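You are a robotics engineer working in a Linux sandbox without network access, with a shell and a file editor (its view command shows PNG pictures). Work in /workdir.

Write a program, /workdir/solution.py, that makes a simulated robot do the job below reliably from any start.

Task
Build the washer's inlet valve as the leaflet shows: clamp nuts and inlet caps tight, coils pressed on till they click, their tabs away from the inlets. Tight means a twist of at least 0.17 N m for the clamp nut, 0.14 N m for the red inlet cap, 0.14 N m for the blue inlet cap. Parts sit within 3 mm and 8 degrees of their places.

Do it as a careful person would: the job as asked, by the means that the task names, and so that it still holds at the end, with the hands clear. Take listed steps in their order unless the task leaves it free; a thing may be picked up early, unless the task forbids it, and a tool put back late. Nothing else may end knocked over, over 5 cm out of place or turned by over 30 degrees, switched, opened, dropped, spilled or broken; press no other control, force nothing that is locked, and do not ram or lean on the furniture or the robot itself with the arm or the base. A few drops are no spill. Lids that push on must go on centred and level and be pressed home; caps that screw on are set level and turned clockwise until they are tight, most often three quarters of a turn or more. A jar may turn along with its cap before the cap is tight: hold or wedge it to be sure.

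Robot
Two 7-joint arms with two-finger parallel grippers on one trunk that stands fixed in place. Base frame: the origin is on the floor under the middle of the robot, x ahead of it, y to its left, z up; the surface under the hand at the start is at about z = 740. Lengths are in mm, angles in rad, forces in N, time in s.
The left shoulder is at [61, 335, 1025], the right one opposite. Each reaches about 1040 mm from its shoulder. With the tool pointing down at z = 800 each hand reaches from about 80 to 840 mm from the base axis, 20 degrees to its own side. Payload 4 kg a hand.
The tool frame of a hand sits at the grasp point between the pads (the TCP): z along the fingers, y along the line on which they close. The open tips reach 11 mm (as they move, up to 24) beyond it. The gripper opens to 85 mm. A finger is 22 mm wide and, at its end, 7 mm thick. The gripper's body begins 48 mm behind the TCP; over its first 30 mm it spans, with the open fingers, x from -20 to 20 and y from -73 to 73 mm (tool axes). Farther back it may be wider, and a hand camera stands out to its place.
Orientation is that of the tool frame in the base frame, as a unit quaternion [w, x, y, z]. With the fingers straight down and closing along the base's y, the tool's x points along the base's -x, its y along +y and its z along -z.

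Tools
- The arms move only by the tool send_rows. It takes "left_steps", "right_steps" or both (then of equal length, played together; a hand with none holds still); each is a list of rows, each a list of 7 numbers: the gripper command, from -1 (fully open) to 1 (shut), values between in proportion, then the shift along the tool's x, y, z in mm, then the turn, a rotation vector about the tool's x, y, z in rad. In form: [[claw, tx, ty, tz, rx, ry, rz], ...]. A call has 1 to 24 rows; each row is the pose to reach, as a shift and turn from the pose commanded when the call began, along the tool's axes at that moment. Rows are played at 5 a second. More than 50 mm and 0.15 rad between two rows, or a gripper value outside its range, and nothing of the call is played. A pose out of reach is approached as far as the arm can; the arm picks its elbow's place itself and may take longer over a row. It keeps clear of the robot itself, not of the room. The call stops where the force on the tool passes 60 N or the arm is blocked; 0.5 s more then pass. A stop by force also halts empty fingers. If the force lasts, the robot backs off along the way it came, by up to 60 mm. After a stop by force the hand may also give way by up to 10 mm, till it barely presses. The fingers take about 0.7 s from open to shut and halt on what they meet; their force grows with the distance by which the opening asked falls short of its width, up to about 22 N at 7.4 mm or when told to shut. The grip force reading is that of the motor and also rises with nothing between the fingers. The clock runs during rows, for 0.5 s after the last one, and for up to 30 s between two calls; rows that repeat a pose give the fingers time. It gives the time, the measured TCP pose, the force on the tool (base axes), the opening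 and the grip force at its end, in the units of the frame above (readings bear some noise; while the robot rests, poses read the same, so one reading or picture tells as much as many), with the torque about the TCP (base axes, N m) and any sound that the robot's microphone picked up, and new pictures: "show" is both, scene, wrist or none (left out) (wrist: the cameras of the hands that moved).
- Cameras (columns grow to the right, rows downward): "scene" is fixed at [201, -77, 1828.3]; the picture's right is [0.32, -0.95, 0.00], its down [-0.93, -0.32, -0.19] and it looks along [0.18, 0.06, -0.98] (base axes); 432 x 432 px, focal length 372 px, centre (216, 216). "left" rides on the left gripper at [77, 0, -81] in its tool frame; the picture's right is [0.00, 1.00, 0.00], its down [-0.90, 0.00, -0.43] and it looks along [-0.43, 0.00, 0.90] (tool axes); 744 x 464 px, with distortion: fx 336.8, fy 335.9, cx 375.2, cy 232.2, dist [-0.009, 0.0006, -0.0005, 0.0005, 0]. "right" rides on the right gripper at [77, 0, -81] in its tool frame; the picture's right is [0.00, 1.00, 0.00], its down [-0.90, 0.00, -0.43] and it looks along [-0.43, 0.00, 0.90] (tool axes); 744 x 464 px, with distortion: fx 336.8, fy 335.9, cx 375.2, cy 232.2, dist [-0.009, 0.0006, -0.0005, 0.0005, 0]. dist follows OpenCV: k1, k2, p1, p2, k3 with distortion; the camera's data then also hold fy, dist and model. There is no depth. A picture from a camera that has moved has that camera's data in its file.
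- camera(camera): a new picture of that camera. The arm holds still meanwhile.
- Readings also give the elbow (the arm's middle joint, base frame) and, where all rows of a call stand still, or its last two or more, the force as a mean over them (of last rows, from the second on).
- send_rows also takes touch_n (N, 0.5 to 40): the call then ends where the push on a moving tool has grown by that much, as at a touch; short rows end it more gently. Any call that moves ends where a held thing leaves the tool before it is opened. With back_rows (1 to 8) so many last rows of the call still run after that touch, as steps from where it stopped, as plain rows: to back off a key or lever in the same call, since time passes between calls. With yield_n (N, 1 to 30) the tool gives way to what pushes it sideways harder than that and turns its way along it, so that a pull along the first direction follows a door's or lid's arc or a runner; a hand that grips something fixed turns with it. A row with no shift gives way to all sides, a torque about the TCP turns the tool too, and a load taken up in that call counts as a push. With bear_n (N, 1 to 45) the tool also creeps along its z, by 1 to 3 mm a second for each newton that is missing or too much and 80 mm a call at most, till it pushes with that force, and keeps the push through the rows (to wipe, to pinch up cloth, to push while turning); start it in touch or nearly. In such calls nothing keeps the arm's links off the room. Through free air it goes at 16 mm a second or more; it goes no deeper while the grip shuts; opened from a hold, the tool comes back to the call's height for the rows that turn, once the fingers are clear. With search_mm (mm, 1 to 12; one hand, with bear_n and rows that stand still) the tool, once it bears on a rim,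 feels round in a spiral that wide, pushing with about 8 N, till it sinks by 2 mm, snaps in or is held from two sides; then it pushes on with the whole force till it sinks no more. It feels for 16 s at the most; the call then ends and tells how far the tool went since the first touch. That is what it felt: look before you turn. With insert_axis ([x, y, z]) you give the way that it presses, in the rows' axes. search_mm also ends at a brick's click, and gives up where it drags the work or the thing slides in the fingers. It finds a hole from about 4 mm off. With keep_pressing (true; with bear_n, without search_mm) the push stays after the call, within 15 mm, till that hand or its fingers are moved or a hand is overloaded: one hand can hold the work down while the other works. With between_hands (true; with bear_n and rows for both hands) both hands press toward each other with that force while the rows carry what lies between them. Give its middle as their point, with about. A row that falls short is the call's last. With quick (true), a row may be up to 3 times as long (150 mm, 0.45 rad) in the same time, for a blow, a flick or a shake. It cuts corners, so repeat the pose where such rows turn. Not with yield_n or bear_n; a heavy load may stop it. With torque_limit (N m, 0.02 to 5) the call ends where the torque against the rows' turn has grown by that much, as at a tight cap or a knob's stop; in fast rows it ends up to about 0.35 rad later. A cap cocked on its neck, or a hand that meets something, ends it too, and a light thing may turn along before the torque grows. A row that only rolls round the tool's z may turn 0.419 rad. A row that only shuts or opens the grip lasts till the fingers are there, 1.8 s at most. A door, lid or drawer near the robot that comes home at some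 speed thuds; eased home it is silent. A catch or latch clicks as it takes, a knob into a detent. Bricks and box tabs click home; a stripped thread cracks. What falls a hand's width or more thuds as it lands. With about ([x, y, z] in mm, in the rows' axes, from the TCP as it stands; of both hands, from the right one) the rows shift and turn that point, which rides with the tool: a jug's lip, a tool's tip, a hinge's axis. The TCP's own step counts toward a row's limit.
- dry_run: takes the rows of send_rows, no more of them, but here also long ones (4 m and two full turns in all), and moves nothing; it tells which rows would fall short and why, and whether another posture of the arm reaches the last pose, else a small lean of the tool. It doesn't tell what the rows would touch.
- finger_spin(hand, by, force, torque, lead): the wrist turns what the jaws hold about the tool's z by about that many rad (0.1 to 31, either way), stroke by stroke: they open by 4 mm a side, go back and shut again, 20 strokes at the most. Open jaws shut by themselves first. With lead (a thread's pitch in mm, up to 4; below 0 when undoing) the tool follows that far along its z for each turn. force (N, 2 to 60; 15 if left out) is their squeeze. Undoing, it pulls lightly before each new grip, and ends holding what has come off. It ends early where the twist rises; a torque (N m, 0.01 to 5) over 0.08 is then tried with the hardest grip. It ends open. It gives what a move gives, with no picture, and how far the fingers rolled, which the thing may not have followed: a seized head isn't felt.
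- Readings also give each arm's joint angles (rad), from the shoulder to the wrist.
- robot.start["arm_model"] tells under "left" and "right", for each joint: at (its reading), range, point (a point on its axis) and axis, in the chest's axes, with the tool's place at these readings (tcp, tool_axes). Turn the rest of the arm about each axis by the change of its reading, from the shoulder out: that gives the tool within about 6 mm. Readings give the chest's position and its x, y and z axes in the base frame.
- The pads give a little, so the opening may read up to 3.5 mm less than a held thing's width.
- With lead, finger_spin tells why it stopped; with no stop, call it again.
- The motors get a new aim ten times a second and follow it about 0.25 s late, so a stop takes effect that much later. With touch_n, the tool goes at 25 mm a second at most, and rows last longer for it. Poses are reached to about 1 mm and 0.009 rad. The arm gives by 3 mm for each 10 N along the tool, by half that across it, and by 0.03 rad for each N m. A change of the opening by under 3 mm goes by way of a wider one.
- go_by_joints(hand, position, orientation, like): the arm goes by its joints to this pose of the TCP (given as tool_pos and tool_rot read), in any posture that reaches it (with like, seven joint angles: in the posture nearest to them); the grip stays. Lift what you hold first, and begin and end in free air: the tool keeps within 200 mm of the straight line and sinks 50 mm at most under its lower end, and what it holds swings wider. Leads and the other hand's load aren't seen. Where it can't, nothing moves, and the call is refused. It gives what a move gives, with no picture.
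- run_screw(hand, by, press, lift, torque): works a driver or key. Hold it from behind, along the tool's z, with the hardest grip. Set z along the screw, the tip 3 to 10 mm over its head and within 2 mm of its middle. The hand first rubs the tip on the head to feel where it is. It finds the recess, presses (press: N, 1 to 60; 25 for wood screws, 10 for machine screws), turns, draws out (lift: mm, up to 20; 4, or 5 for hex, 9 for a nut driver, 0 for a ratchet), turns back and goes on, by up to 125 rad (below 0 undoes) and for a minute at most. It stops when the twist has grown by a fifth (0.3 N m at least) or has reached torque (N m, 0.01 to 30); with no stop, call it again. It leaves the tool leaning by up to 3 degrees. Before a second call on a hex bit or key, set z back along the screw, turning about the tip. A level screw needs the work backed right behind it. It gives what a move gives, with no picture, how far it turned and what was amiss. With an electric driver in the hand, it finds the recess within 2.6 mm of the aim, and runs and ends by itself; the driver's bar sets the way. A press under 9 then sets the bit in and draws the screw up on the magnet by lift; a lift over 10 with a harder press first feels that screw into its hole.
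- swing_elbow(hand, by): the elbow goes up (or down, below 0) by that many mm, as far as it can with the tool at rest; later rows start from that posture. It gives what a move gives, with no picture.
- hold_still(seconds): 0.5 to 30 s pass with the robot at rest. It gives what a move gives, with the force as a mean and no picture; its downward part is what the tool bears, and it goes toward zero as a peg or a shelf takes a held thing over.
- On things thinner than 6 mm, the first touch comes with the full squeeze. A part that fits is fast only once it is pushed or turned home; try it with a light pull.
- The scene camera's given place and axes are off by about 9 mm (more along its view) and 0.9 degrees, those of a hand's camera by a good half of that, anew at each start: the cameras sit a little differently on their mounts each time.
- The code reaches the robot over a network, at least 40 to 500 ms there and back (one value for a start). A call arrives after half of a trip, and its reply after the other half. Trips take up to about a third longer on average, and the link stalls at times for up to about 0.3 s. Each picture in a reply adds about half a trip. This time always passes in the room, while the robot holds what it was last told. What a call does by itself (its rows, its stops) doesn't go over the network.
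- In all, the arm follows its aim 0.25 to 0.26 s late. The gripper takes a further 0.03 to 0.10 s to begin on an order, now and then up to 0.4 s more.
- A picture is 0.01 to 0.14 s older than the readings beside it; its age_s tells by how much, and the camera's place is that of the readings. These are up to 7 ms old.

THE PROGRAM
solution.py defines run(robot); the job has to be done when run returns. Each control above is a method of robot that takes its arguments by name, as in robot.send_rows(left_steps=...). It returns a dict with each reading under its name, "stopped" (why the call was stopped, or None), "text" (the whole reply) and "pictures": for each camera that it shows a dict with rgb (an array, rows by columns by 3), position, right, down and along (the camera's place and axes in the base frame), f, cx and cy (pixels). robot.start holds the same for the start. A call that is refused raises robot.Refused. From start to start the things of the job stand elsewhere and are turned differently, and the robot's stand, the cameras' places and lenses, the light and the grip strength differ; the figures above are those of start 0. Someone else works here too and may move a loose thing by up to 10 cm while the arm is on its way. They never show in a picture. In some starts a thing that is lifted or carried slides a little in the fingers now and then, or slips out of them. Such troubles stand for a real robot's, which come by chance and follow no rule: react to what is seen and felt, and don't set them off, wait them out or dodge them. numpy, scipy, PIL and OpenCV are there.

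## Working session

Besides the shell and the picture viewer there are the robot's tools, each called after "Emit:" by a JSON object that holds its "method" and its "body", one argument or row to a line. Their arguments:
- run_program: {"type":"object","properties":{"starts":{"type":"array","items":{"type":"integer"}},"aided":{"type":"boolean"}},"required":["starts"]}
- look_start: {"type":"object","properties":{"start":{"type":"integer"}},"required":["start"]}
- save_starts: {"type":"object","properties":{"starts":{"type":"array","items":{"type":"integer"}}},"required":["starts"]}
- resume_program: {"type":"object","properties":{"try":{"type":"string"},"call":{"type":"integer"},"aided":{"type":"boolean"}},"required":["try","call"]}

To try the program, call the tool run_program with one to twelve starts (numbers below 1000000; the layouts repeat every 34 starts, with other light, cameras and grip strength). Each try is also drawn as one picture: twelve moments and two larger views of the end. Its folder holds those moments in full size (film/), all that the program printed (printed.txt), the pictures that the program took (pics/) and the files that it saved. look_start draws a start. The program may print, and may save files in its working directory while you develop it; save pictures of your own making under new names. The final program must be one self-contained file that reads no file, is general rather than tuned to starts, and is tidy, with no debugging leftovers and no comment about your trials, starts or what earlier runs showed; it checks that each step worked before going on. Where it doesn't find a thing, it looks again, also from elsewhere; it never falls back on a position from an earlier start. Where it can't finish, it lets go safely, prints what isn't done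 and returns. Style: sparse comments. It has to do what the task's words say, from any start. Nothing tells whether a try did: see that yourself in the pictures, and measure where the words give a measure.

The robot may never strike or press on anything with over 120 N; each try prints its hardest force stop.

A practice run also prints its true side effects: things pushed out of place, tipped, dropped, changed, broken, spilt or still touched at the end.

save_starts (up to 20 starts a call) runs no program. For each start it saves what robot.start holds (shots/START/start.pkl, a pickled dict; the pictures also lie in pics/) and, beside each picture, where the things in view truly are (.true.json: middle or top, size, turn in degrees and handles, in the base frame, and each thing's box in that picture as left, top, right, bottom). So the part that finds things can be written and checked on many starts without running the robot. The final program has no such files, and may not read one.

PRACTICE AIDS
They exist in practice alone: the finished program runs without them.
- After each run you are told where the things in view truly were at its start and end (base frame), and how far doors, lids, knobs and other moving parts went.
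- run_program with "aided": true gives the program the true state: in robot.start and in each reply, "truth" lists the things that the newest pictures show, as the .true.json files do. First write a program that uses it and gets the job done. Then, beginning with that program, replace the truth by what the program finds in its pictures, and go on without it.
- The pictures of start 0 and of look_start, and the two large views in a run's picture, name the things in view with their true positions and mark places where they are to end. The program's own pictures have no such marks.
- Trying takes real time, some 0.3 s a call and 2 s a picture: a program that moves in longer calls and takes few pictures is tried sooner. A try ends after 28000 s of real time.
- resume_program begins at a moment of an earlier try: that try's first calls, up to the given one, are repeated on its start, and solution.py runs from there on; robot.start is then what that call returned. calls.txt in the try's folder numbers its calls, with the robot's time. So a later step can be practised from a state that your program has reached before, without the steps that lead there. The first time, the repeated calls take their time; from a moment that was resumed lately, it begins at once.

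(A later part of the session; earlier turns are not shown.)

View /workdir/tmp/a.png

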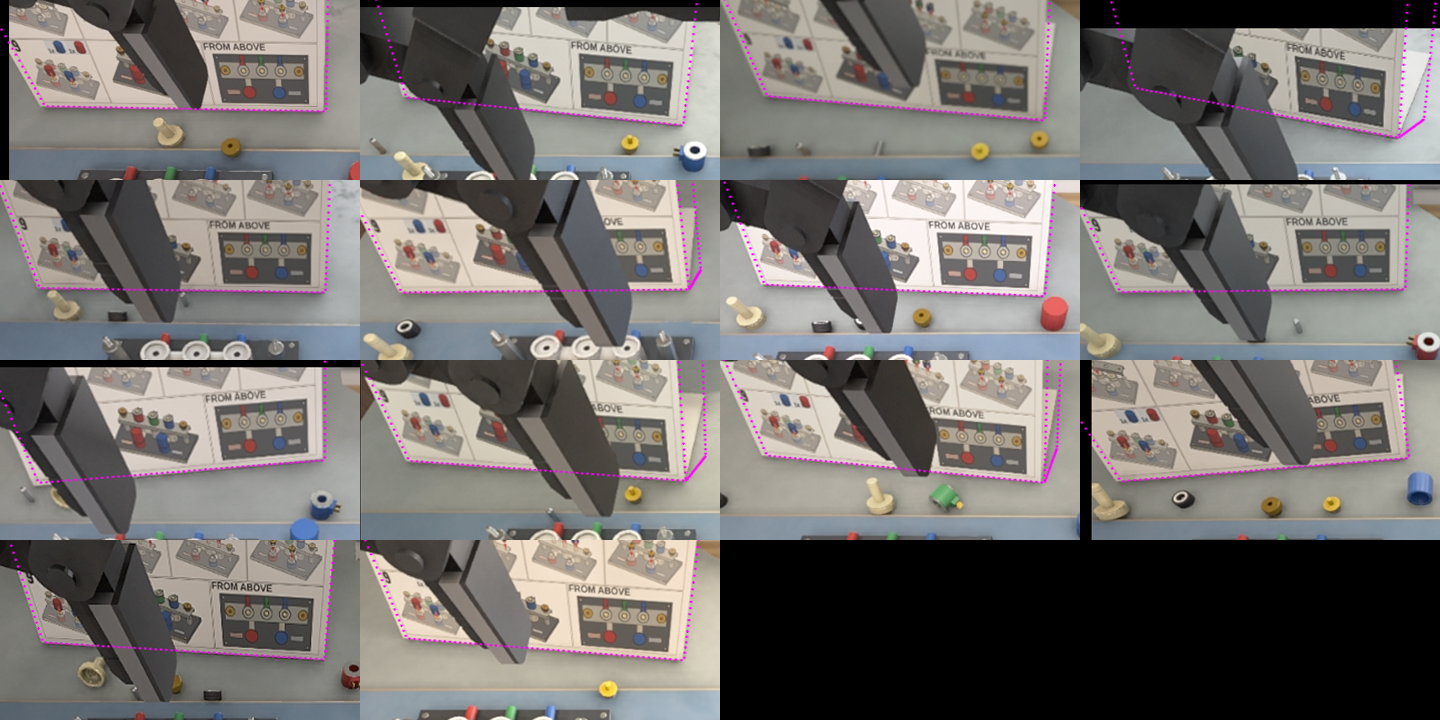

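```bash
cd /workdir/dev; ls -la; cat build.sh; cat geom.py; cat shapes.py
```

```text
total 152
drwxr-xr-x 2 agent agent  4096 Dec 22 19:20 .
drwxr-xr-x 8 agent agent  4096 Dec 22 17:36 ..
-rw-r--r-- 1 agent agent  5986 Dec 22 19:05 arm.py
-rw-r--r-- 1 agent agent  1991 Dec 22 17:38 base0.py
-rwxr-xr-x 1 agent agent   423 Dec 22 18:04 build.sh
-rw-r--r-- 1 agent agent  2043 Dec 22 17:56 cal.pkl
-rw-r--r-- 1 agent agent 10656 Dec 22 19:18 cal2.pkl
-rw-r--r-- 1 agent agent  4372 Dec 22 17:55 calib.py
-rw-r--r-- 1 agent agent  2010 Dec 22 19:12 data.py
-rw-r--r-- 1 agent agent  4284 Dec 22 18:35 exp1.py
-rw-r--r-- 1 agent agent  2763 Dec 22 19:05 exp2.py
-rw-r--r-- 1 agent agent  2198 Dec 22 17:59 fitdims.py
-rw-r--r-- 1 agent agent  5132 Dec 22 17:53 fitfix.py
-rw-r--r-- 1 agent agent  3857 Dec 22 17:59 fitparts.py
-rw-r--r-- 1 agent agent   923 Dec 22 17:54 fix.json
-rw-r--r-- 1 agent agent  7675 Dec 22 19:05 geom.py
-rw-r--r-- 1 agent agent  2576 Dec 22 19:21 leaf.pkl
-rw-r--r-- 1 agent agent  4321 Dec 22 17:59 po.pkl
-rw-r--r-- 1 agent agent  5563 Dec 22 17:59 po2.pkl
-rw-r--r-- 1 agent agent  5247 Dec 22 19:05 room.py
-rw-r--r-- 1 agent agent  2329 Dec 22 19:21 shapes.py
-rw-r--r-- 1 agent agent   606 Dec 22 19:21 t1.py
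-rw-r--r-- 1 agent agent   672 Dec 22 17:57 truevalves.npy
-rw-r--r-- 1 agent agent   944 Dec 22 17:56 valves.npy
-rw-r--r-- 1 agent agent  9943 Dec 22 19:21 view.py
-rw-r--r-- 1 agent agent  3539 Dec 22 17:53 view0.py
#!/bin/bash
cd /workdir/dev; for f in "$@"; do grep -v '#DEV' $f.py; done | cat -s > /tmp/s.py
python3 - <<'P'
import re
s=open('/tmp/s.py').read()
s=re.sub(r'\n+(?=(def |class |@functools|# -----))',lambda m:'\n\n\n',s)
s=re.sub(r'(@functools[^\n]*)\n\n\n',r'\1\n',s)
s=re.sub(r'(# -----[^\n]*)\n\n\n',r'\1\n\n',s)
open('/workdir/solution.py','w').write(s)
P
cd /workdir; python3 -c "import solution" && wc -l solution.py
"""Builds the washer's inlet valve with two arms, guided by the hand cameras and by touch."""
import functools

import cv2
import numpy as np
from scipy.spatial.transform import Rotation

cv2.setNumThreads(1)
X, Y, Z = np.eye(3)
DOWN = np.diag([-1.0, 1.0, -1.0])


class Setback(Exception):
    """A step went wrong in a way that another try may mend."""


# ---------------------------------------------------------------- frames

def unit(v):
    return v / np.maximum(np.linalg.norm(v, axis=-1, keepdims=True), 1e-12)


def turn(vector):
    return cv2.Rodrigues(np.asarray(vector, float))[0]


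def spin(degrees):
    return turn(Z * np.radians(degrees))


def turn_between(a, b):
    return Rotation.from_matrix(a.T @ b).as_rotvec()


def angle(a, b):
    return np.degrees(np.arccos(np.clip(unit(a) @ unit(b), -1, 1)))


def heading(v):
    return np.degrees(np.arctan2(v[1], v[0]))


def along_axis(axis, toward=X):
    """Axes with z on the given axis and x as near as can be to 'toward'."""
    y = unit(np.cross(axis, toward + 1e-6 * np.array([0.3, 0.5, 0.8])))
    return np.stack([np.cross(y, axis), y, np.broadcast_to(axis, y.shape)], -1)


class Pose:
    def __init__(self, p=(0, 0, 0), R=np.eye(3)):
        self.p, self.R = np.array(p, float), np.array(R, float)

    def __call__(self, points):
        return np.asarray(points, float) @ self.R.T + self.p

    def __matmul__(self, other):
        return Pose(self(other.p), self.R @ other.R)

    def local(self, points):
        return (np.asarray(points, float) - self.p) @ self.R

    def inverse(self):
        return Pose(-self.p @ self.R, self.R.T)

    def moved(self, shift):
        return Pose(self.p + shift, self.R)

    def nudged(self, x):
        """Shifted (mm) and turned (degrees) along and about its own axes."""
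        return self @ Pose(x[:3], turn(np.radians(x[3:6])))

    @property
    def axis(self):
        return self.R[:, 2]


def lattice(*axes):
    return np.stack(np.meshgrid(*axes, indexing='ij'), -1).reshape(-1, len(axes)).astype(float)


def climb(score, x, spread, rounds=6, count=96):
    """Cross-entropy search for the best score near x."""
    random = np.random.default_rng(0)
    x, spread = np.array(x, float), np.array(spread, float)
    for _ in range(rounds):
        tries = x + random.standard_normal((count, len(x))) * spread
        tries[0] = x
        best = tries[np.argsort(-score(tries))[:count // 8]]
        x, spread = best.mean(0), 0.7 * best.std(0) + 0.3 * spread
    return x, score(x[None])[0]


def least_squares(residuals, x, weights, scale, firmness):
    """Robust Gauss-Newton steps; firmness holds each unknown near zero."""
    for _ in range(2):
        r = residuals(x)
        J = np.array([(residuals(x + e * 1e-3) - r) / 1e-3 for e in np.eye(len(x))])
        JW = J * weights / (1 + (r / scale) ** 2)
        x = x - np.linalg.solve(JW @ J.T + np.diag(firmness), JW @ r + firmness * x)
    return x


# ---------------------------------------------------------------- shapes

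(RED, GREEN, BLUE, YELLOW, BRASS, CREAM, WHITE, BLACK, STEEL, SLATE, WOOD, MAT, TABLE) = range(13)


class Lathe:
    """A turned solid; rows are (radius, height, material up to the next row), outside to the right."""

    def __init__(self, rows, at=(0, 0, 0), axis=Z):
        self.pose = Pose(at, along_axis(axis))
        rows = np.array(rows, float)
        self.r, self.z, self.material = rows[:, 0], rows[:, 1], rows[:-1, 2].astype(int)

    def cast(self, origin, rays):
        o, d = self.pose.local(origin), rays @ self.pose.R
        r0, z0, dr, dz = (v[:, None] for v in (self.r[:-1], self.z[:-1], np.diff(self.r), np.diff(self.z)))
        flat = np.abs(dz[:, 0]) < 1e-6
        dd, od, oo = (d[:, :2] ** 2).sum(1), d[:, :2] @ o[:2], o[:2] @ o[:2]
        t = np.empty((len(flat), len(d)))
        with np.errstate(all='ignore'):
            tf = (z0[flat] - o[2]) / d[:, 2]
            s = (np.sqrt(oo + 2 * tf * od + tf * tf * dd) - r0[flat]) / dr[flat]
            t[flat] = np.where((s >= 0) & (s <= 1) & (tf > 0), tf, np.inf)
            k = dr[~flat] / dz[~flat]
            radius = r0[~flat] + k * (o[2] - z0[~flat])
            a, b, c = dd - (k * d[:, 2]) ** 2, od - radius * k * d[:, 2], oo - radius ** 2
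            tc = (-b - np.sign(dz[~flat]) * np.sqrt(b * b - a * c)) / a
            s = (o[2] + tc * d[:, 2] - z0[~flat]) / dz[~flat]
            t[~flat] = np.where((s >= 0) & (s <= 1) & (tc > 0), tc, np.inf)
        return t.min(0), self.material[t.argmin(0)]

    def edges(self, eye, step):
        e = self.pose.local(eye)
        points, tangents = [], []
        for r, z in zip(self.r, self.z):
            if r > 0:
                a = np.linspace(0, 2 * np.pi, max(10, int(2 * np.pi * r / step)), endpoint=False)
                points.append(np.c_[r * np.cos(a), r * np.sin(a), np.full(len(a), z)])
                tangents.append(np.c_[-np.sin(a), np.cos(a), 0 * a])
        for r0, z0, dr, dz in zip(self.r, self.z, np.diff(self.r), np.diff(self.z)):
            if dz > 1.5:
                c = (r0 + dr / dz * (e[2] - z0)) / max(np.hypot(*e[:2]), 1e-6)
                n = max(1, round(dz / step))
                s = (np.arange(n)[:, None] + 0.5) / n
                for a in np.arctan2(e[1], e[0]) + np.arccos(c) * np.array([1, -1]) if abs(c) < 1 else ():
                    out = np.array([np.cos(a), np.sin(a), 0])
                    points.append((r0 + s * dr) * out + (z0 + s * dz) * Z)
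                    tangents.append(np.tile(unit(dr * out + dz * Z), (n, 1)))
        return self.pose(np.vstack(points)), np.vstack(tangents) @ self.pose.R.T


class Box:
    def __init__(self, xs, ys, zs, material):
        self.low, self.high = np.sort(np.array([xs, ys, zs], float)).T
        self.material = material

    def cast(self, origin, rays):
        with np.errstate(all='ignore'):
            a, b = (self.low - origin) / rays, (self.high - origin) / rays
        near, far = np.minimum(a, b).max(1), np.maximum(a, b).min(1)
        return np.where((near <= far) & (near > 0), near, np.inf), np.full(len(rays), self.material)

    def edges(self, eye, step):
        points, tangents = [], []
        size = self.high - self.low
        for k in range(3):
            n = round(size[k] / step)
            for corner in ((0, 0), (0, 1), (1, 0), (1, 1)):
                s = np.tile(np.insert(np.array(corner, float), k, 0), (n, 1))
                s[:, k] = (np.arange(n) + 0.5) / max(n, 1)
                points.append(self.low + s * size)
                tangents.append(np.tile(np.eye(3)[k], (n, 1)))
        return np.vstack(points), np.vstack(tangents)


def cast(solids, origin, rays):
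    """Distance to and material of what each ray meets first (inf and -1 for nothing)."""
    depth, material = np.full(len(rays), np.inf), np.full(len(rays), -1)
    for solid in solids:
        t, m = solid.cast(origin, rays)
        material = np.where(t < depth, m, material)
        depth = np.minimum(t, depth)
    return depth, material


def outline(solids, eye, step):
    """Visible edge points, their tangents, and whether the material changes across them."""
    points, tangents = (np.vstack(a) for a in zip(*(s.edges(eye, step) for s in solids)))
    distance = np.linalg.norm(points - eye, axis=1)
    across = 0.3 * unit(np.cross(tangents, points - eye))
    depth, material = cast(solids, eye, unit(np.vstack([points + across, points - across]) - eye))
    depth, material = depth.reshape(2, -1) - distance, material.reshape(2, -1)
    seen = (depth.min(0) > -3.5) & (depth.max(0) > -0.6) & (depth.min(0) < 3.5)
    return points[seen], tangents[seen], (material[0] != material[1])[seen]
from geom import *  #DEV

# The valve's frame: origin on the mat under the middle of the base plate, x from the inlets
# toward the chambers, y toward the hot side.
ROW_X, INLET_X = 24.1, -33.9
CHAMBER_Y, INLET_Y, STUD_Y = 48.0, 40.0, 95.0
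BASE_HALF, BASE_TOP = (64.3, 119.6), 13.8
TABLE_Z, TABLE_FRONT, TABLE_LEFT = -12.0, -236.0, 439.0


def valve_body():
    top = BASE_TOP
    solids = [Box((-BASE_HALF[0], BASE_HALF[0]), (-BASE_HALF[1], BASE_HALF[1]), (1.3, top), SLATE),
              Lathe([(10.5, -48, WHITE), (10.5, 48, WHITE)], (ROW_X, 0, 26), Y)]
    for side, colour in ((1, RED), (0, GREEN), (-1, BLUE)):
        solids += [Lathe([(16.5, top, WHITE), (16.5, 43.3, WHITE), (13.4, 43.3, WHITE), (13.4, 40.1, WHITE),
                          (3.7, 40.1, BLACK), (0, 40.1, BLACK)], (ROW_X, side * CHAMBER_Y, 0)),
                   Lathe([(5.3, 24, colour), (5.3, 62.1, colour), (0, 62.1, colour)],
                         (0, side * CHAMBER_Y, 23.6), X)]
    for side, colour in ((1, RED), (-1, BLUE)):
        solids += [Lathe([(17, top, colour), (17, 30.7, colour), (12.4, 30.7, WHITE), (12.4, 44.8, WHITE),
                          (9.4, 44.8, WHITE), (9.4, 30.7, WHITE), (0, 30.7, WHITE)], (INLET_X, side * INLET_Y, 0)),
                   Lathe([(7.7, -22, WHITE), (7.7, 24, WHITE)], (0, side * INLET_Y, 23.2), X),
                   Lathe([(8.9, top, STEEL), (8.9, 54.8, STEEL), (2.5, 54.8, STEEL), (2.5, 70, STEEL),
                          (0, 70, STEEL)], (ROW_X, side * STUD_Y, 0)),
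                   Box((-40, -27.6), (side * 65, side * 99.3), (top, top + 0.1), WHITE)]
        solids += [Lathe([(3.4, top + 0.6, WHITE), (0, top + 0.6, WHITE)], (x, side * 111.2, 0)) for x in (-56, 56)]
    return solids


VALVE = valve_body()

BOARD = [Box((-195, 103.3), (-349.6, 349.6), (TABLE_Z, -0.1), WOOD), Box((-192.6, 100.9), (-347.2, 347.2), (-1, 0), MAT)]
RINGS = [Lathe([(9.2, 0, WOOD), (9.2, 6.5, WOOD), (4.4, 6.5, WOOD), (4.4, 0, WOOD)], (-46, y, 0)) for y in (174, 242, 310)]
LEAFLET = [Box((0, 150), (-212, 212), (0, 300), WHITE)]


def leaflet_pose(x, y, yaw):
    return Pose((x, y, TABLE_Z), spin(yaw) @ turn(Y * np.radians(30)))


def ground(points):
    on_board = ((points[..., :2] >= BOARD[0].low[:2]) & (points[..., :2] <= BOARD[0].high[:2])).all(-1)
    return np.where(on_board, 0.0, TABLE_Z)
```

```bash
cd /workdir/dev; cat view.py
```

```text
from shapes import *  #DEV


# ---------------------------------------------------------------- pictures

CAMERA = Pose((77, 0, -81), np.array([[0, 1, 0], [-0.90259, 0, -0.43051], [-0.43051, 0, 0.90259]]).T)


def tip_reach(gap):
    return np.sqrt(57.15 ** 2 - (gap / 2 - 5.2) ** 2) - 32.5


@functools.lru_cache(2)
def straightening(fx, fy, cx, cy, dist, size):
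    K = np.array([[fx, 0, cx], [0, fy, cy], [0, 0, 1]])
    return cv2.initUndistortRectifyMap(K, np.array(dist), None, K, size, cv2.CV_16SC2)


def sample(image, uv):
    flat = np.ascontiguousarray(uv, np.float32).reshape(-1, uv.shape[-2], 2)
    out = cv2.remap(image, flat, None, cv2.INTER_LINEAR, borderMode=cv2.BORDER_CONSTANT)
    return out.reshape(uv.shape[:-1] + image.shape[2:])


def finger_hulls(gap):
    y, z = gap / 2, tip_reach(gap)
    pad = lattice((-11, 11), (y, y + 7.5), (z - 38, z))
    backing = lattice((-11, 11), (y + 2, y + 14), (z - 44, z - 6))
    links = np.vstack([lattice((-20, 20), (y, y + 32), (z - 50, z - 37)), lattice((-20, 20), (0, 73), (-70, -50))])
    return [hull * [1, side, 1] for hull in (pad, backing, links) for side in (1, -1)]


class View:
    """A hand camera's picture with the distortion taken out."""

    def __init__(self, picture, gap):
        self.f = np.array([picture['f'], picture.get('fy', picture['f'])])
        self.c = np.array([picture['cx'], picture['cy']])
        self.size = picture['rgb'].shape[1::-1]
        maps = straightening(*self.f, *self.c, tuple(picture.get('dist', np.zeros(5))), self.size)
        self.rgb = cv2.remap(picture['rgb'], *maps, cv2.INTER_CUBIC, borderMode=cv2.BORDER_REPLICATE)
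        U, _, V = np.linalg.svd(np.array([picture['right'], picture['down'], picture['along']]).T)
        self.given, self.gap = Pose(picture['position'], U @ V), gap

    def place(self, tool, mount, margin=3):
        """Sets where the picture was taken from, and masks the fingers."""
        self.tool, self.pose = tool, tool @ mount
        self.free = np.zeros(self.size[::-1], np.uint8)
        self.free[3:-3, 3:-3] = 1
        for hull in finger_hulls(self.gap):
            corners = cv2.convexHull(np.int32(self.project(hull, mount).clip(-9000, 9000)))
            cv2.fillConvexPoly(self.free, corners, 0)
            cv2.polylines(self.free, [corners], True, 0, 2 * margin)
        return self

    def project(self, points, pose=None):
        q = (pose or self.pose).local(points)
        return q[..., :2] / np.maximum(q[..., 2:], 1) * self.f + self.c

    def rays(self, uv):
        q = (uv - self.c) / self.f
        return unit(np.concatenate([q, np.ones_like(q[..., :1])], -1)) @ self.pose.R.T

    def sees(self, points):
        return sample(self.free, self.project(np.atleast_2d(points))) > 0

    def match(self, points, tangents, reach):
        """For each edge point: the nearest clear edge in the picture, its normal and its weight."""
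        uv = self.project(points)
        along = unit(self.project(points + 0.1 * tangents) - uv)
        normal = along[:, ::-1] * [1, -1]
        steps = np.arange(-reach - 2, reach + 2.1, 0.5)
        line = uv[:, None] + steps[:, None] * normal[:, None]
        profile = sum(sample(self.rgb, line + d * along[:, None]).astype(np.float32) for d in (-1.2, -0.4, 0.4, 1.2)) / 4
        profile = (profile[:, :-2] + 2 * profile[:, 1:-1] + profile[:, 2:]) / 4
        slope = np.linalg.norm(profile[:, 2:] - profile[:, :-2], axis=2) / (profile.mean((1, 2))[:, None] + 25)
        steps, before, here, after = steps[3:-3], slope[:, :-2], slope[:, 1:-1], slope[:, 2:]
        merit = np.sqrt(here) * np.exp(-0.5 * (steps / (0.6 * reach)) ** 2) * (here >= before) * (here > after)
        best = np.arange(len(uv)), merit.argmax(1)
        before, here, after = before[best], here[best], after[best]
        offset = steps[best[1]] + 0.25 * np.clip((before - after) / np.minimum(before - 2 * here + after, -1e-9), -1, 1)
        weight = (merit[best] > 0) * np.clip((here - 0.02) / 0.08, 0, 1) * self.sees(points)
        return uv + offset[:, None] * normal, normal, weight


class Edges:
    """The edges of some solids, paired with those that a picture shows near them."""

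    def __init__(self, view, solids, pose, reach, step):
        points, tangents, marked = outline(solids, pose.local(view.pose.p), step)
        seen = view.sees(pose(points))
        seen[0] = True
        self.view, self.points, self.worth = view, points[seen], 0.4 + 0.6 * marked[seen]
        self.found, self.normal, weight = view.match(pose(self.points), tangents[seen] @ pose.R.T, reach)
        self.weight = weight * self.worth

    def misses(self, pose, camera=None):
        return ((self.view.project(pose(self.points), camera) - self.found) * self.normal).sum(1)


# ---------------------------------------------------------------- the valve and the leaflet

PAINT = np.full((13, 3), 100.0)
PAINT[[SLATE, WHITE, RED, BLUE, GREEN, MAT, TABLE, BLACK]] = [
    (70, 72, 80), (170, 165, 155), (140, 30, 30), (30, 60, 120), (50, 120, 60), (85, 105, 130), (115, 118, 110), (40, 40, 40)]


def valve_pattern(eye, step):
    rays = unit(lattice(np.arange(-80, 81, step), np.arange(-135, 136, step), [BASE_TOP]) - eye)
    depth, material = cast(VALVE, eye, rays)
    depth = np.where(material < 0, -eye[2] / rays[:, 2], depth)
    return eye + depth[:, None] * rays, np.where(material < 0, MAT, material)


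def placed(points, tries, z):
    """The points shifted and turned by each row (x, y, yaw) of tries."""
    points, tries = np.float32(points), np.float32(tries)
    c, s = np.cos(np.radians(tries[:, 2:3])), np.sin(np.radians(tries[:, 2:3]))
    x, y = points[:, 0], points[:, 1]
    return np.stack([tries[:, :1] + c * x - s * y, tries[:, 1:2] + s * x + c * y, z + points[:, 2] + 0 * c], -1)


def likeness(view, blur):
    """A function that correlates the picture's colours at some places with those of given materials."""
    image = np.dstack([cv2.GaussianBlur(np.log(view.rgb + np.float32(15)), (0, 0), blur), view.free])

    def score(places, materials):
        seen = sample(image, view.project(places))
        weight = seen[..., 3:]
        a, b = (c - (c * weight).sum(1, keepdims=True) / (weight.sum(1, keepdims=True) + 1e-3)
                for c in (seen[..., :3], np.float32(np.log(PAINT[materials] + 15))))
        a, b = (c - 0.6 * c.mean(2, keepdims=True) for c in (a, b))
        aa, bb, ab = ((c * weight).sum((1, 2)) for c in (a * a, b * b, a * b))
        return ab / np.sqrt(aa * bb + 1e-3) * np.sqrt(weight.mean((1, 2)))
    return score


def find_pattern(views, points, materials, z, tries, spread):
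    """The (x, y, yaw) at which a pattern best fits the views, and how well."""
    def scores(blur):
        scorers = [likeness(view, blur) for view in views]
        return lambda rows: sum(score(placed(points, rows, z), materials) for score in scorers) / len(views)
    score = scores(5)
    coarse = np.concatenate([score(tries[i:i + 400]) for i in range(0, len(tries), 400)])
    del score
    return climb(scores(3), tries[coarse.argmax()], spread)


def find_valve(views, z):
    tries = lattice(np.arange(320, 780, 14), np.arange(-260, 300, 14), np.arange(-40, 41, 10))
    (x, y, yaw), score = find_pattern(views, *valve_pattern(5000 * Z, 11), z, tries, (8, 8, 5))
    return Pose((x, y, z), spin(yaw)), score


def calibrate(views, mount, rough):
    """Corrects the valve's frame and the camera's mount together. Also gives the share of edges that fit."""
    x = np.zeros(10)
    if rough:
        patterns = [(view, likeness(view, 2.5), *valve_pattern(view.pose.p, 7)) for view in views]
        x[[0, 1, 3, 4, 5, 6]] = climb(lambda rows: sum(
            score(placed(points, rows, 0) - (rows[:, 3:] @ view.pose.R.T)[:, None], materials)
            for view, score, points, materials in patterns), np.zeros(6), (5, 5, 1.5, 4, 4, 6), 10, 64)[0]
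    for reach in (6, 4, 3, 2, 2) if rough else (4, 2, 2):
        for view in views:
            view.pose = view.tool @ mount.nudged(x[4:])
        edges = [Edges(view, solids, Pose(x[:3], spin(x[3])), reach, step)
                 for view in views for solids, step in ((VALVE, 4), (BOARD + RINGS, 8))]

        def misses(x):
            valve, camera = Pose(x[:3], spin(x[3])), mount.nudged(x[4:])
            return np.concatenate([e.misses(valve, e.view.tool @ camera) for e in edges])
        x = least_squares(misses, x, np.concatenate([e.weight for e in edges]), reach / 3,
                          np.array([0.01, 0.01, 0.1, 0.01, 0.04, 0.04, 0.04, 4, 4, 4]))
    fit = np.concatenate([e.weight for e in edges]) @ np.exp(-misses(x) ** 2) / sum(e.worth.sum() for e in edges)
    return Pose(x[:3], spin(x[3])), mount.nudged(x[4:]), fit


def find_leaflet(views):
    """Finds the sheet by the three dark drawings along its foot."""
    sheet = lattice([0], np.arange(-205, 206, 10), np.arange(4, 100, 10))
    y, z = sheet[:, 1:].T
    ink = np.select([(abs(y + 125) < 65) & (abs(z - 45) < 36), np.hypot((y - 26) / 58, (z - 42 - 0.2 * (y - 26)) / 28) < 1,
                     np.hypot((y - 152) / 44, (z - 40) / 24) < 1], [SLATE, SLATE, STEEL], WHITE)
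    front = lattice((-6, -16), np.arange(-220, 221, 10), [0])
    points, materials = np.vstack([sheet @ leaflet_pose(0, 0, 0).R.T, front]), np.r_[ink, np.full(len(front), TABLE)]
    tries = lattice(np.arange(130, 330, 12), np.arange(-180, 181, 15), np.arange(-28, 29, 4))
    place, score = find_pattern(views, points, materials, TABLE_Z, tries, (7, 9, 3))
    for reach in (5, 3):
        edges = [Edges(view, LEAFLET, leaflet_pose(*place), reach, 8) for view in views]
        weights = np.concatenate([e.weight * (e.points[:, 0] < 1) for e in edges])
        place = place + least_squares(lambda x: np.concatenate([e.misses(leaflet_pose(*place + x)) for e in edges]),
                                      np.zeros(3), weights, reach / 3, np.ones(3))
    return leaflet_pose(*place), score
```

```bash
cd /workdir/dev; cat arm.py room.py exp2.py data.py
```

```text
from view import *  #DEV


# ---------------------------------------------------------------- arms

UPPER_ARM, FOREARM, WRIST = 420.9, 314.4, 309.4


def facing(yaw, pitch=0.0):
    """Tool axes: fingers down, camera on the robot's side at yaw 0; pitch lowers the camera."""
    return spin(yaw) @ turn(-Y * np.radians(pitch)) @ DOWN


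def lean_and_yaw(R):
    lean = unit(np.array([R[1, 2], -R[0, 2], 0])) * np.arccos(np.clip(-R[2, 2], -1, 1))
    return lean, heading(-(turn(-lean) @ R)[:, 0])


class Arm:
    """One arm. Its poses are told in self.frame, which becomes the valve's once that is found."""

    def __init__(self, robot, name):
        self.robot, self.name = robot, name
        self.side = 1 if name == 'left' else -1
        chest = Pose(robot.start['chest position'], np.array(robot.start['chest axes']).T)
        self.shoulder = self.shoulder_in_base = chest(robot.start['arm_model'][name]['point'][1])
        self.frame, self.mount, self.biases = Pose(), CAMERA, []
        self.opening = 85.0
        self.note(robot.start)

    def note(self, reply):
        def read(key):
            return np.array(reply[f'{self.name}_{key}'], float)
        self.reading = Pose(read('tool_pos'), Rotation.from_quat(np.roll(read('tool_rot'), -1)).as_matrix())
        self.pose = self.frame.inverse() @ self.reading
        self.force, self.gap, self.joints = read('contact_force'), float(read('finger_gap')), read('joint angles')
        return reply

    def reframe(self, change):
        self.frame, self.pose = self.frame @ change, change.inverse() @ self.pose
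        self.shoulder = self.frame.local(self.shoulder_in_base)

    def situate(self, view):
        tool = (view.given @ CAMERA.inverse()).moved(-np.mean(self.biases[:8], 0))
        return view.place(self.frame.inverse() @ tool, self.mount, 16 if self.mount is CAMERA else 3)

    def look(self, picture=None):
        """Takes a picture. The camera's place is steadier than the tool's reading, but for a fixed offset."""
        view = View(picture or self.robot.camera(camera=self.name)['pictures'][self.name], self.gap)
        self.biases.append(view.given.p - self.reading(CAMERA.p))
        self.pose = self.situate(view).tool
        return view

    def posture(self, pose):
        """Joint angles that give this pose with the elbow up, or None beyond the arm's length."""
        wrist = pose.p - WRIST * pose.axis - self.shoulder
        span = np.linalg.norm(wrist)
        if not 262 < span < UPPER_ARM + FOREARM - 8:
            return None
        lift = np.arccos(wrist[2] / span) - np.arccos((UPPER_ARM ** 2 + span ** 2 - FOREARM ** 2) / (2 * UPPER_ARM * span))
        bend = np.arccos((span ** 2 - UPPER_ARM ** 2 - FOREARM ** 2) / (2 * UPPER_ARM * FOREARM))
        R = (spin(heading(wrist)) @ turn(Y * (lift + bend))).T @ pose.R
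        k = 1 if R[0, 2] >= 0 else -1
        return np.array([-self.side * np.radians(heading(self.frame.R @ wrist)), lift, 0, bend,
                         self.side * np.arctan2(k * R[1, 2], k * R[0, 2]), k * np.arccos(np.clip(R[2, 2], -1, 1)),
                         self.side * np.arctan2(k * R[2, 1], -k * R[2, 0]) % (2 * np.pi) - np.pi])

    def bearing(self, pose):
        return heading(pose.p - WRIST * pose.axis - self.shoulder)

    def roll(self, pose):
        """Where the pose lies in the wrist's one turn, 0 to 360 degrees."""
        return self.side * (lean_and_yaw(pose.R)[1] - self.bearing(pose)) % 360

    def reaches(self, pose):
        joints = self.posture(pose)
        return joints is not None and abs(joints[5]) < 1.95 and abs(joints[0]) < 1.6 and 12 < self.roll(pose) < 348

    def path(self, start, goal, step=45.0, swing=0.135):
        ends = [np.r_[e.p, lean_and_yaw(e.R)[0], np.radians(self.bearing(e) + self.side * self.roll(e))]
                for e in (start, goal)]
        if abs(ends[1][6] - ends[0][6]) > 6:
            ends[1][6] -= 2 * np.pi * np.sign(ends[1][6] - ends[0][6])
        change = ends[1] - ends[0]
        count = max(np.linalg.norm(change[:3]) / step, (np.linalg.norm(change[3:6]) + abs(change[6])) / swing, 1)
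        return [Pose(x[:3], turn(x[3:6]) @ turn(Z * x[6]) @ DOWN)
                for x in np.linspace(*ends, int(np.ceil(count)) + 1)[1:]]

    def rows(self, start, poses):
        rows, last = [], np.zeros(3)
        for pose in poses:
            vector = turn_between(start.R, pose.R)
            last = min(vector, vector - 2 * np.pi * unit(vector), key=lambda v: np.linalg.norm(v - last))
            rows.append([1 - 2 * float(self.opening) / 85, *start.local(pose.p).tolist(), *last.tolist()])
        return {f'{self.name}_steps': rows}

    def can_play(self, poses):
        few = poses[::-(len(poses) // 20 + 1)][::-1]
        try:
            return 'fall short' not in self.robot.dry_run(**self.rows(self.pose, few))['text']
        except self.robot.Refused:
            return False

    def play(self, poses, **options):
        start, reply = self.pose, None
        for i in range(0, len(poses), 22):
            reply = self.note(self.robot.send_rows(**self.rows(start, poses[i:i + 22]), **options))
            if reply['stopped']:
                break
            start = poses[i:i + 22][-1]
        return reply

    def go(self, goal, step=45.0, **options):
        return self.play(self.path(self.pose, goal, step), **options)

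    def grip(self, opening):
        self.opening = np.clip(opening, 0, 85)
        return self.play([self.pose])

    def straighten(self):
        """Brings the elbow up and unwinds the joints, the tool ending where it is."""
        like = self.posture(self.pose)
        if like is not None and np.abs(like - self.joints)[:6].max() > 0.6:
            rotation = np.roll(Rotation.from_matrix(self.reading.R).as_quat(), 1)
            self.note(self.robot.go_by_joints(hand=self.name, position=self.reading.p.tolist(),
                                              orientation=rotation.tolist(), like=like.tolist()))
from arm import *  #DEV


# ---------------------------------------------------------------- keeping clear

CELL, CORNER, CELLS = 2.0, np.array([-340.0, -620.0]), (410, 620)
LOOSE_TOP = 46.0


def crate(xs, ys, zs, step):
    """Points on the faces of a box."""
    axes = [np.linspace(*ends, int((ends[1] - ends[0]) / step) + 2) for ends in (xs, ys, zs)]
    points = lattice(*axes)
    return points[((points == points[0]) | (points == points[-1])).any(1)]


@functools.lru_cache(64)
def hand_points(narrow, wide):
    """Points on the fingers while they close from one gap to the other, and on the rest of the hand."""
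    y, tip = wide / 2, tip_reach(narrow)
    fingers = np.vstack([crate((-11, 11), (narrow / 2, y + 7), (tip - 12, tip), 4),
                         crate((-11, 11), (y + 2, y + 13), (tip - 38, tip - 6), 6)])
    links = np.vstack([crate((-20, 20), (y, y + 31), (tip - 52, tip - 38), 12), crate((-20, 20), (0, 73), (-90, -62), 14)])
    barrel = np.array([(r * np.cos(a), r * np.sin(a), z) for a in np.radians(np.arange(0, 360, 24))
                       for r, z in ((25, -50), (38, -100), (40, -130), (46, -170), (46, -220), (50, -270), (55, -330))])
    rest = [links, links * [1, -1, 1], barrel, crate((-54, -30), (-19, 19), (-122, -82), 14),
            crate((66, 101), (-14, 14), (-115, -78), 14), crate((38, 78), (-46, 46), (-172, -150), 20)]
    return np.vstack([fingers, fingers * [1, -1, 1]]), np.vstack(rest)


def cells(points):
    index = np.clip(np.rint((points[..., :2] - CORNER) / CELL).astype(int), 0, np.array(CELLS) - 1)
    return index[..., 0], index[..., 1]


def stamp(heights, solids, pose, radius):
    """Raises a height map to the top of some solids."""
    low, high = cells(pose.p - radius), cells(pose.p + radius)
    window = heights[low[0]:high[0] + 1, low[1]:high[1] + 1]
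    spots = CORNER + CELL * lattice(np.arange(low[0], high[0] + 1), np.arange(low[1], high[1] + 1))
    eye = pose.p + 3e4 * Z
    rays = unit(np.c_[spots, np.zeros(len(spots))] - eye)
    depth = np.concatenate([cast(solids, pose.local(eye), rays[i:i + 8000] @ pose.R)[0] for i in range(0, len(rays), 8000)])
    np.maximum(window, (eye[2] + depth * rays[:, 2]).reshape(window.shape), out=window)


def fixed_heights(leaflet):
    heights = np.full(CELLS, TABLE_Z, np.float32)
    stamp(heights, BOARD + RINGS, Pose(), 360)
    stamp(heights, VALVE, Pose(), 125)
    if leaflet:
        stamp(heights, LEAFLET, leaflet, 340)
    else:
        heights[:] = np.maximum(heights, (1.73 * (CORNER[0] + CELL * np.arange(CELLS[0]) - 130))[:, None].clip(max=260))
    return heights


class Room:
    """How high things stand around the valve, widened by several margins."""

    def __init__(self, heights):
        self.maps = {margin: cv2.dilate(heights, cv2.getStructuringElement(cv2.MORPH_ELLIPSE, (margin + 1,) * 2))
                     for margin in (0, 2, 4, 8)}
        self.maps[16] = np.maximum(cv2.dilate(heights, np.ones((17, 17), np.uint8)), LOOSE_TOP)

    def above(self, points, margin):
        return (points[..., 2] - self.maps[margin][cells(points)]).min()

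    def spare(self, pose, narrow, wide):
        """The widest margin that the hand keeps at a pose; below 0 if it would touch something."""
        fingers, rest = (pose(points) for points in hand_points(round(narrow), round(wide)))
        if self.above(rest, 4) < 4:
            return -1
        for margin in (8, 4, 2, 0):
            if self.above(fingers, margin) > 0.6:
                return min(margin, 8 if self.above(rest, 8) > 10 else 2)
        return -1

    def headroom(self, pose, gap, load=()):
        """The height of the hand and its load over all that may stand beneath."""
        fingers, rest = hand_points(round(gap), round(gap))
        return self.above(pose(np.vstack([fingers[::5], rest, *load])), 16)

    def route(self, arm, goal, load=()):
        """Poses that lead up, across and down to the goal, or None."""
        gap = min(max(arm.opening, arm.gap), 85)
        start = arm.pose
        ends = [end.moved(Z * max(0, 14 - self.headroom(end, gap, load))) for end in (start, goal)]
        for draw, lift in ((0, 0), (0, 25), (0, 50), (60, 30), (0, 90), (120, 60), (-80, 60), (-160, 120), (60, 160)):
            stops = [ends[0], ends[1]]
            if lift:
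                direct = arm.path(*ends, step=20)
                stops[1:1] = [pose.moved(lift * Z + draw * unit((arm.shoulder - pose.p) * [1, 1, 0]))
                              for pose in (direct[len(direct) // 5], direct[len(direct) * 4 // 5])]
            legs = list(zip(stops, stops[1:]))
            checks = [pose for leg in legs for pose in arm.path(*leg, step=20)]
            if all(self.headroom(pose, gap, load) > 10 for pose in checks) and all(
                    arm.posture(pose) is not None for pose in checks):
                poses = [pose for leg in legs for pose in arm.path(*leg)]
                if ends[0].p[2] > start.p[2]:
                    poses = arm.path(start, ends[0], 20) + [ends[0]] + poses
                if ends[1].p[2] > goal.p[2]:
                    poses += [ends[1]] * 2 + arm.path(ends[1], goal, 15)
                if arm.can_play(poses):
                    return poses
        return None
from room import *  #DEV
import pickle,time
np.set_printoptions(precision=2,suppress=True,linewidth=200)
def viewpoints(arm,room,target,distance):
    out=[]
    for yaw in range(0,360,30):
        for pitch in (-25,-5,15,30):
            R=facing(yaw,pitch); pose=Pose(target-R@(CAMERA.axis*distance+CAMERA.p),R)
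            if arm.reaches(pose) and room.headroom(pose,85)>14: out.append(pose)
    return out
def visit(arm,room,poses):
    for pose in poses:
        r=room.route(arm,pose)
        if r:
            arm.play(r)
            e=np.linalg.norm(arm.pose.p-pose.p)
            if e>5: print('off',e)
            return arm.look()
        print('no route',pose.p,lean_and_yaw(pose.R))
def run(robot):
    arms=[Arm(robot,h) for h in ('left','right')]; t=time.process_time()
    first=[a.look(robot.start['pictures'][a.name]) for a in arms]
    frame,score=find_valve(first,752); print(frame.p,heading(frame.R[:,0]),score,time.process_time()-t)
    park=lambda a: Pose(a.frame.local([340,a.side*470,1060]),facing(a.side*90))
    for a in arms:
        a.reframe(frame); a.go(park(a)); a.straighten(); print(a.joints)
    room=Room(fixed_heights(None)); LOG={}
    for a,v0 in zip(arms,first):
        V=[]; c=viewpoints(a,room,np.array([0,0,25.]),215)
        for roll in (50,130,220,300):
            want=(-5,15,-5,15)[len(V)]
            V.append(visit(a,room,sorted(c,key=lambda p:abs(a.roll(p)-roll)+abs(np.degrees(np.arcsin(-p.R[2,0]))-want))[:6]))
        V=[a.situate(v) for v in V]; t=time.process_time()
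        ch,a.mount,fit=calibrate(V,a.mount,True); a.reframe(ch); print(a.name,a.frame.p,heading(a.frame.R[:,0]),CAMERA.local(a.mount.p),np.degrees(turn_between(CAMERA.R,a.mount.R)),fit,time.process_time()-t)
        S=[]
        for i,y in enumerate((-30,100,230,360)):
            for x in (40,-130)[::(-1)**i]:
                c=[Pose(np.array([x-d,a.side*y,225+h])-facing(a.side*90,p)@CAMERA.p,facing(a.side*90,p)) for d in (0,40,-40) for h in (0,50) for p in (-15,0)]
                S.append(visit(a,room,[p for p in c if a.reaches(p) and room.headroom(p,85)>14][:4]))
        a.play(room.route(a,park(a)))
        A=[a.situate(v) for v in V+S if v]; t=time.process_time()
        ch,a.mount,fit=calibrate(A,a.mount,False); a.reframe(ch); print(a.name,a.frame.p,heading(a.frame.R[:,0]),CAMERA.local(a.mount.p),np.degrees(turn_between(CAMERA.R,a.mount.R)),fit,time.process_time()-t,len(A))
        A=[a.situate(v) for v in [v0]+A]
        LOG[a.name]=dict(frame=(a.frame.p,a.frame.R),mount=(a.mount.p,a.mount.R),views=[dict(png=cv2.imencode('.png',v.rgb)[1],f=v.f,c=v.c,gap=v.gap,tool=(v.tool.p,v.tool.R)) for v in A])
    pickle.dump(LOG,open('survey.pkl','wb'))
    import resource; print('MB',resource.getrusage(0).ru_maxrss//1000)
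import os; os.environ['OMP_NUM_THREADS']=os.environ['OPENBLAS_NUM_THREADS']='1'
from room import *
import pickle,glob,json,time,sys
np.set_printoptions(precision=2,suppress=True,linewidth=200)
RUNS={int(d.split('start')[1]):d for d in sorted(glob.glob('/workdir/runs/01[23]_start*'))}
TV=np.load('/workdir/dev/truevalves.npy')
def unpack(d,mount):
    v=View.__new__(View); v.rgb=cv2.imdecode(d['png'],1); v.f,v.c,v.gap=d['f'],d['c'],d['gap']; v.size=v.rgb.shape[1::-1]
    return v.place(Pose(*d['tool']),mount)
def survey(s,cal=True):
    L=pickle.load(open(RUNS[s]+'/survey.pkl','rb')); out={}
    C=pickle.load(open('/workdir/dev/cal2.pkl','rb')) if cal else None
    for h,d in L.items():
        m=Pose(*d['mount']); f=Pose(*d['frame']); V=[unpack(x,m) for x in d['views']]
        if cal:
            ch,m=C[s,h]; f=f@ch
            for v in V: v.place(ch.inverse()@v.tool,m)
        out[h]=(f,m,V)
    return out
def truth(s):
    T={}
    for c in ('scene','left','right'):
        for t in json.load(open(f'/workdir/shots/{s%34}/pics/000_{c}.true.json'))['things']:
            if 'valve' not in t['name']: T[(t['name'],*t['centre'])]=dict(t,c=np.array(t['centre'])-[*TV[s%34],752])
    return list(T.values())
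def crop(v,centre,half,px=200,P=(),img=None,gamma=0.8):
    u=v.project(np.array(centre,float)); s=px/(2*half*v.f[0]/v.pose.local(centre)[2])
    A=np.array([[1/s,0,u[0]-px/2/s],[0,1/s,u[1]-px/2/s]])
    im=cv2.warpAffine(v.rgb[...,::-1] if img is None else img,A,(px,px),flags=cv2.INTER_CUBIC|cv2.WARP_INVERSE_MAP)
    im=(255*(im/255.)**gamma).astype('uint8')
    if im.ndim==2: im=np.dstack([im]*3)
    if len(P):
        for q in (v.project(P)-u)*s+px/2:
            if abs(q).max()<2*px: cv2.circle(im,tuple(int(x*16) for x in q),10,(255,0,255),-1,cv2.LINE_AA,4)
    return np.ascontiguousarray(im[::-1,::-1])
def grid(T,n,name='/workdir/tmp/a.png'):
    T=list(T)
    while len(T)%n: T.append(T[0]*0)
    cv2.imwrite(name,np.vstack([np.hstack(T[i:i+n]) for i in range(0,len(T),n)]))
```

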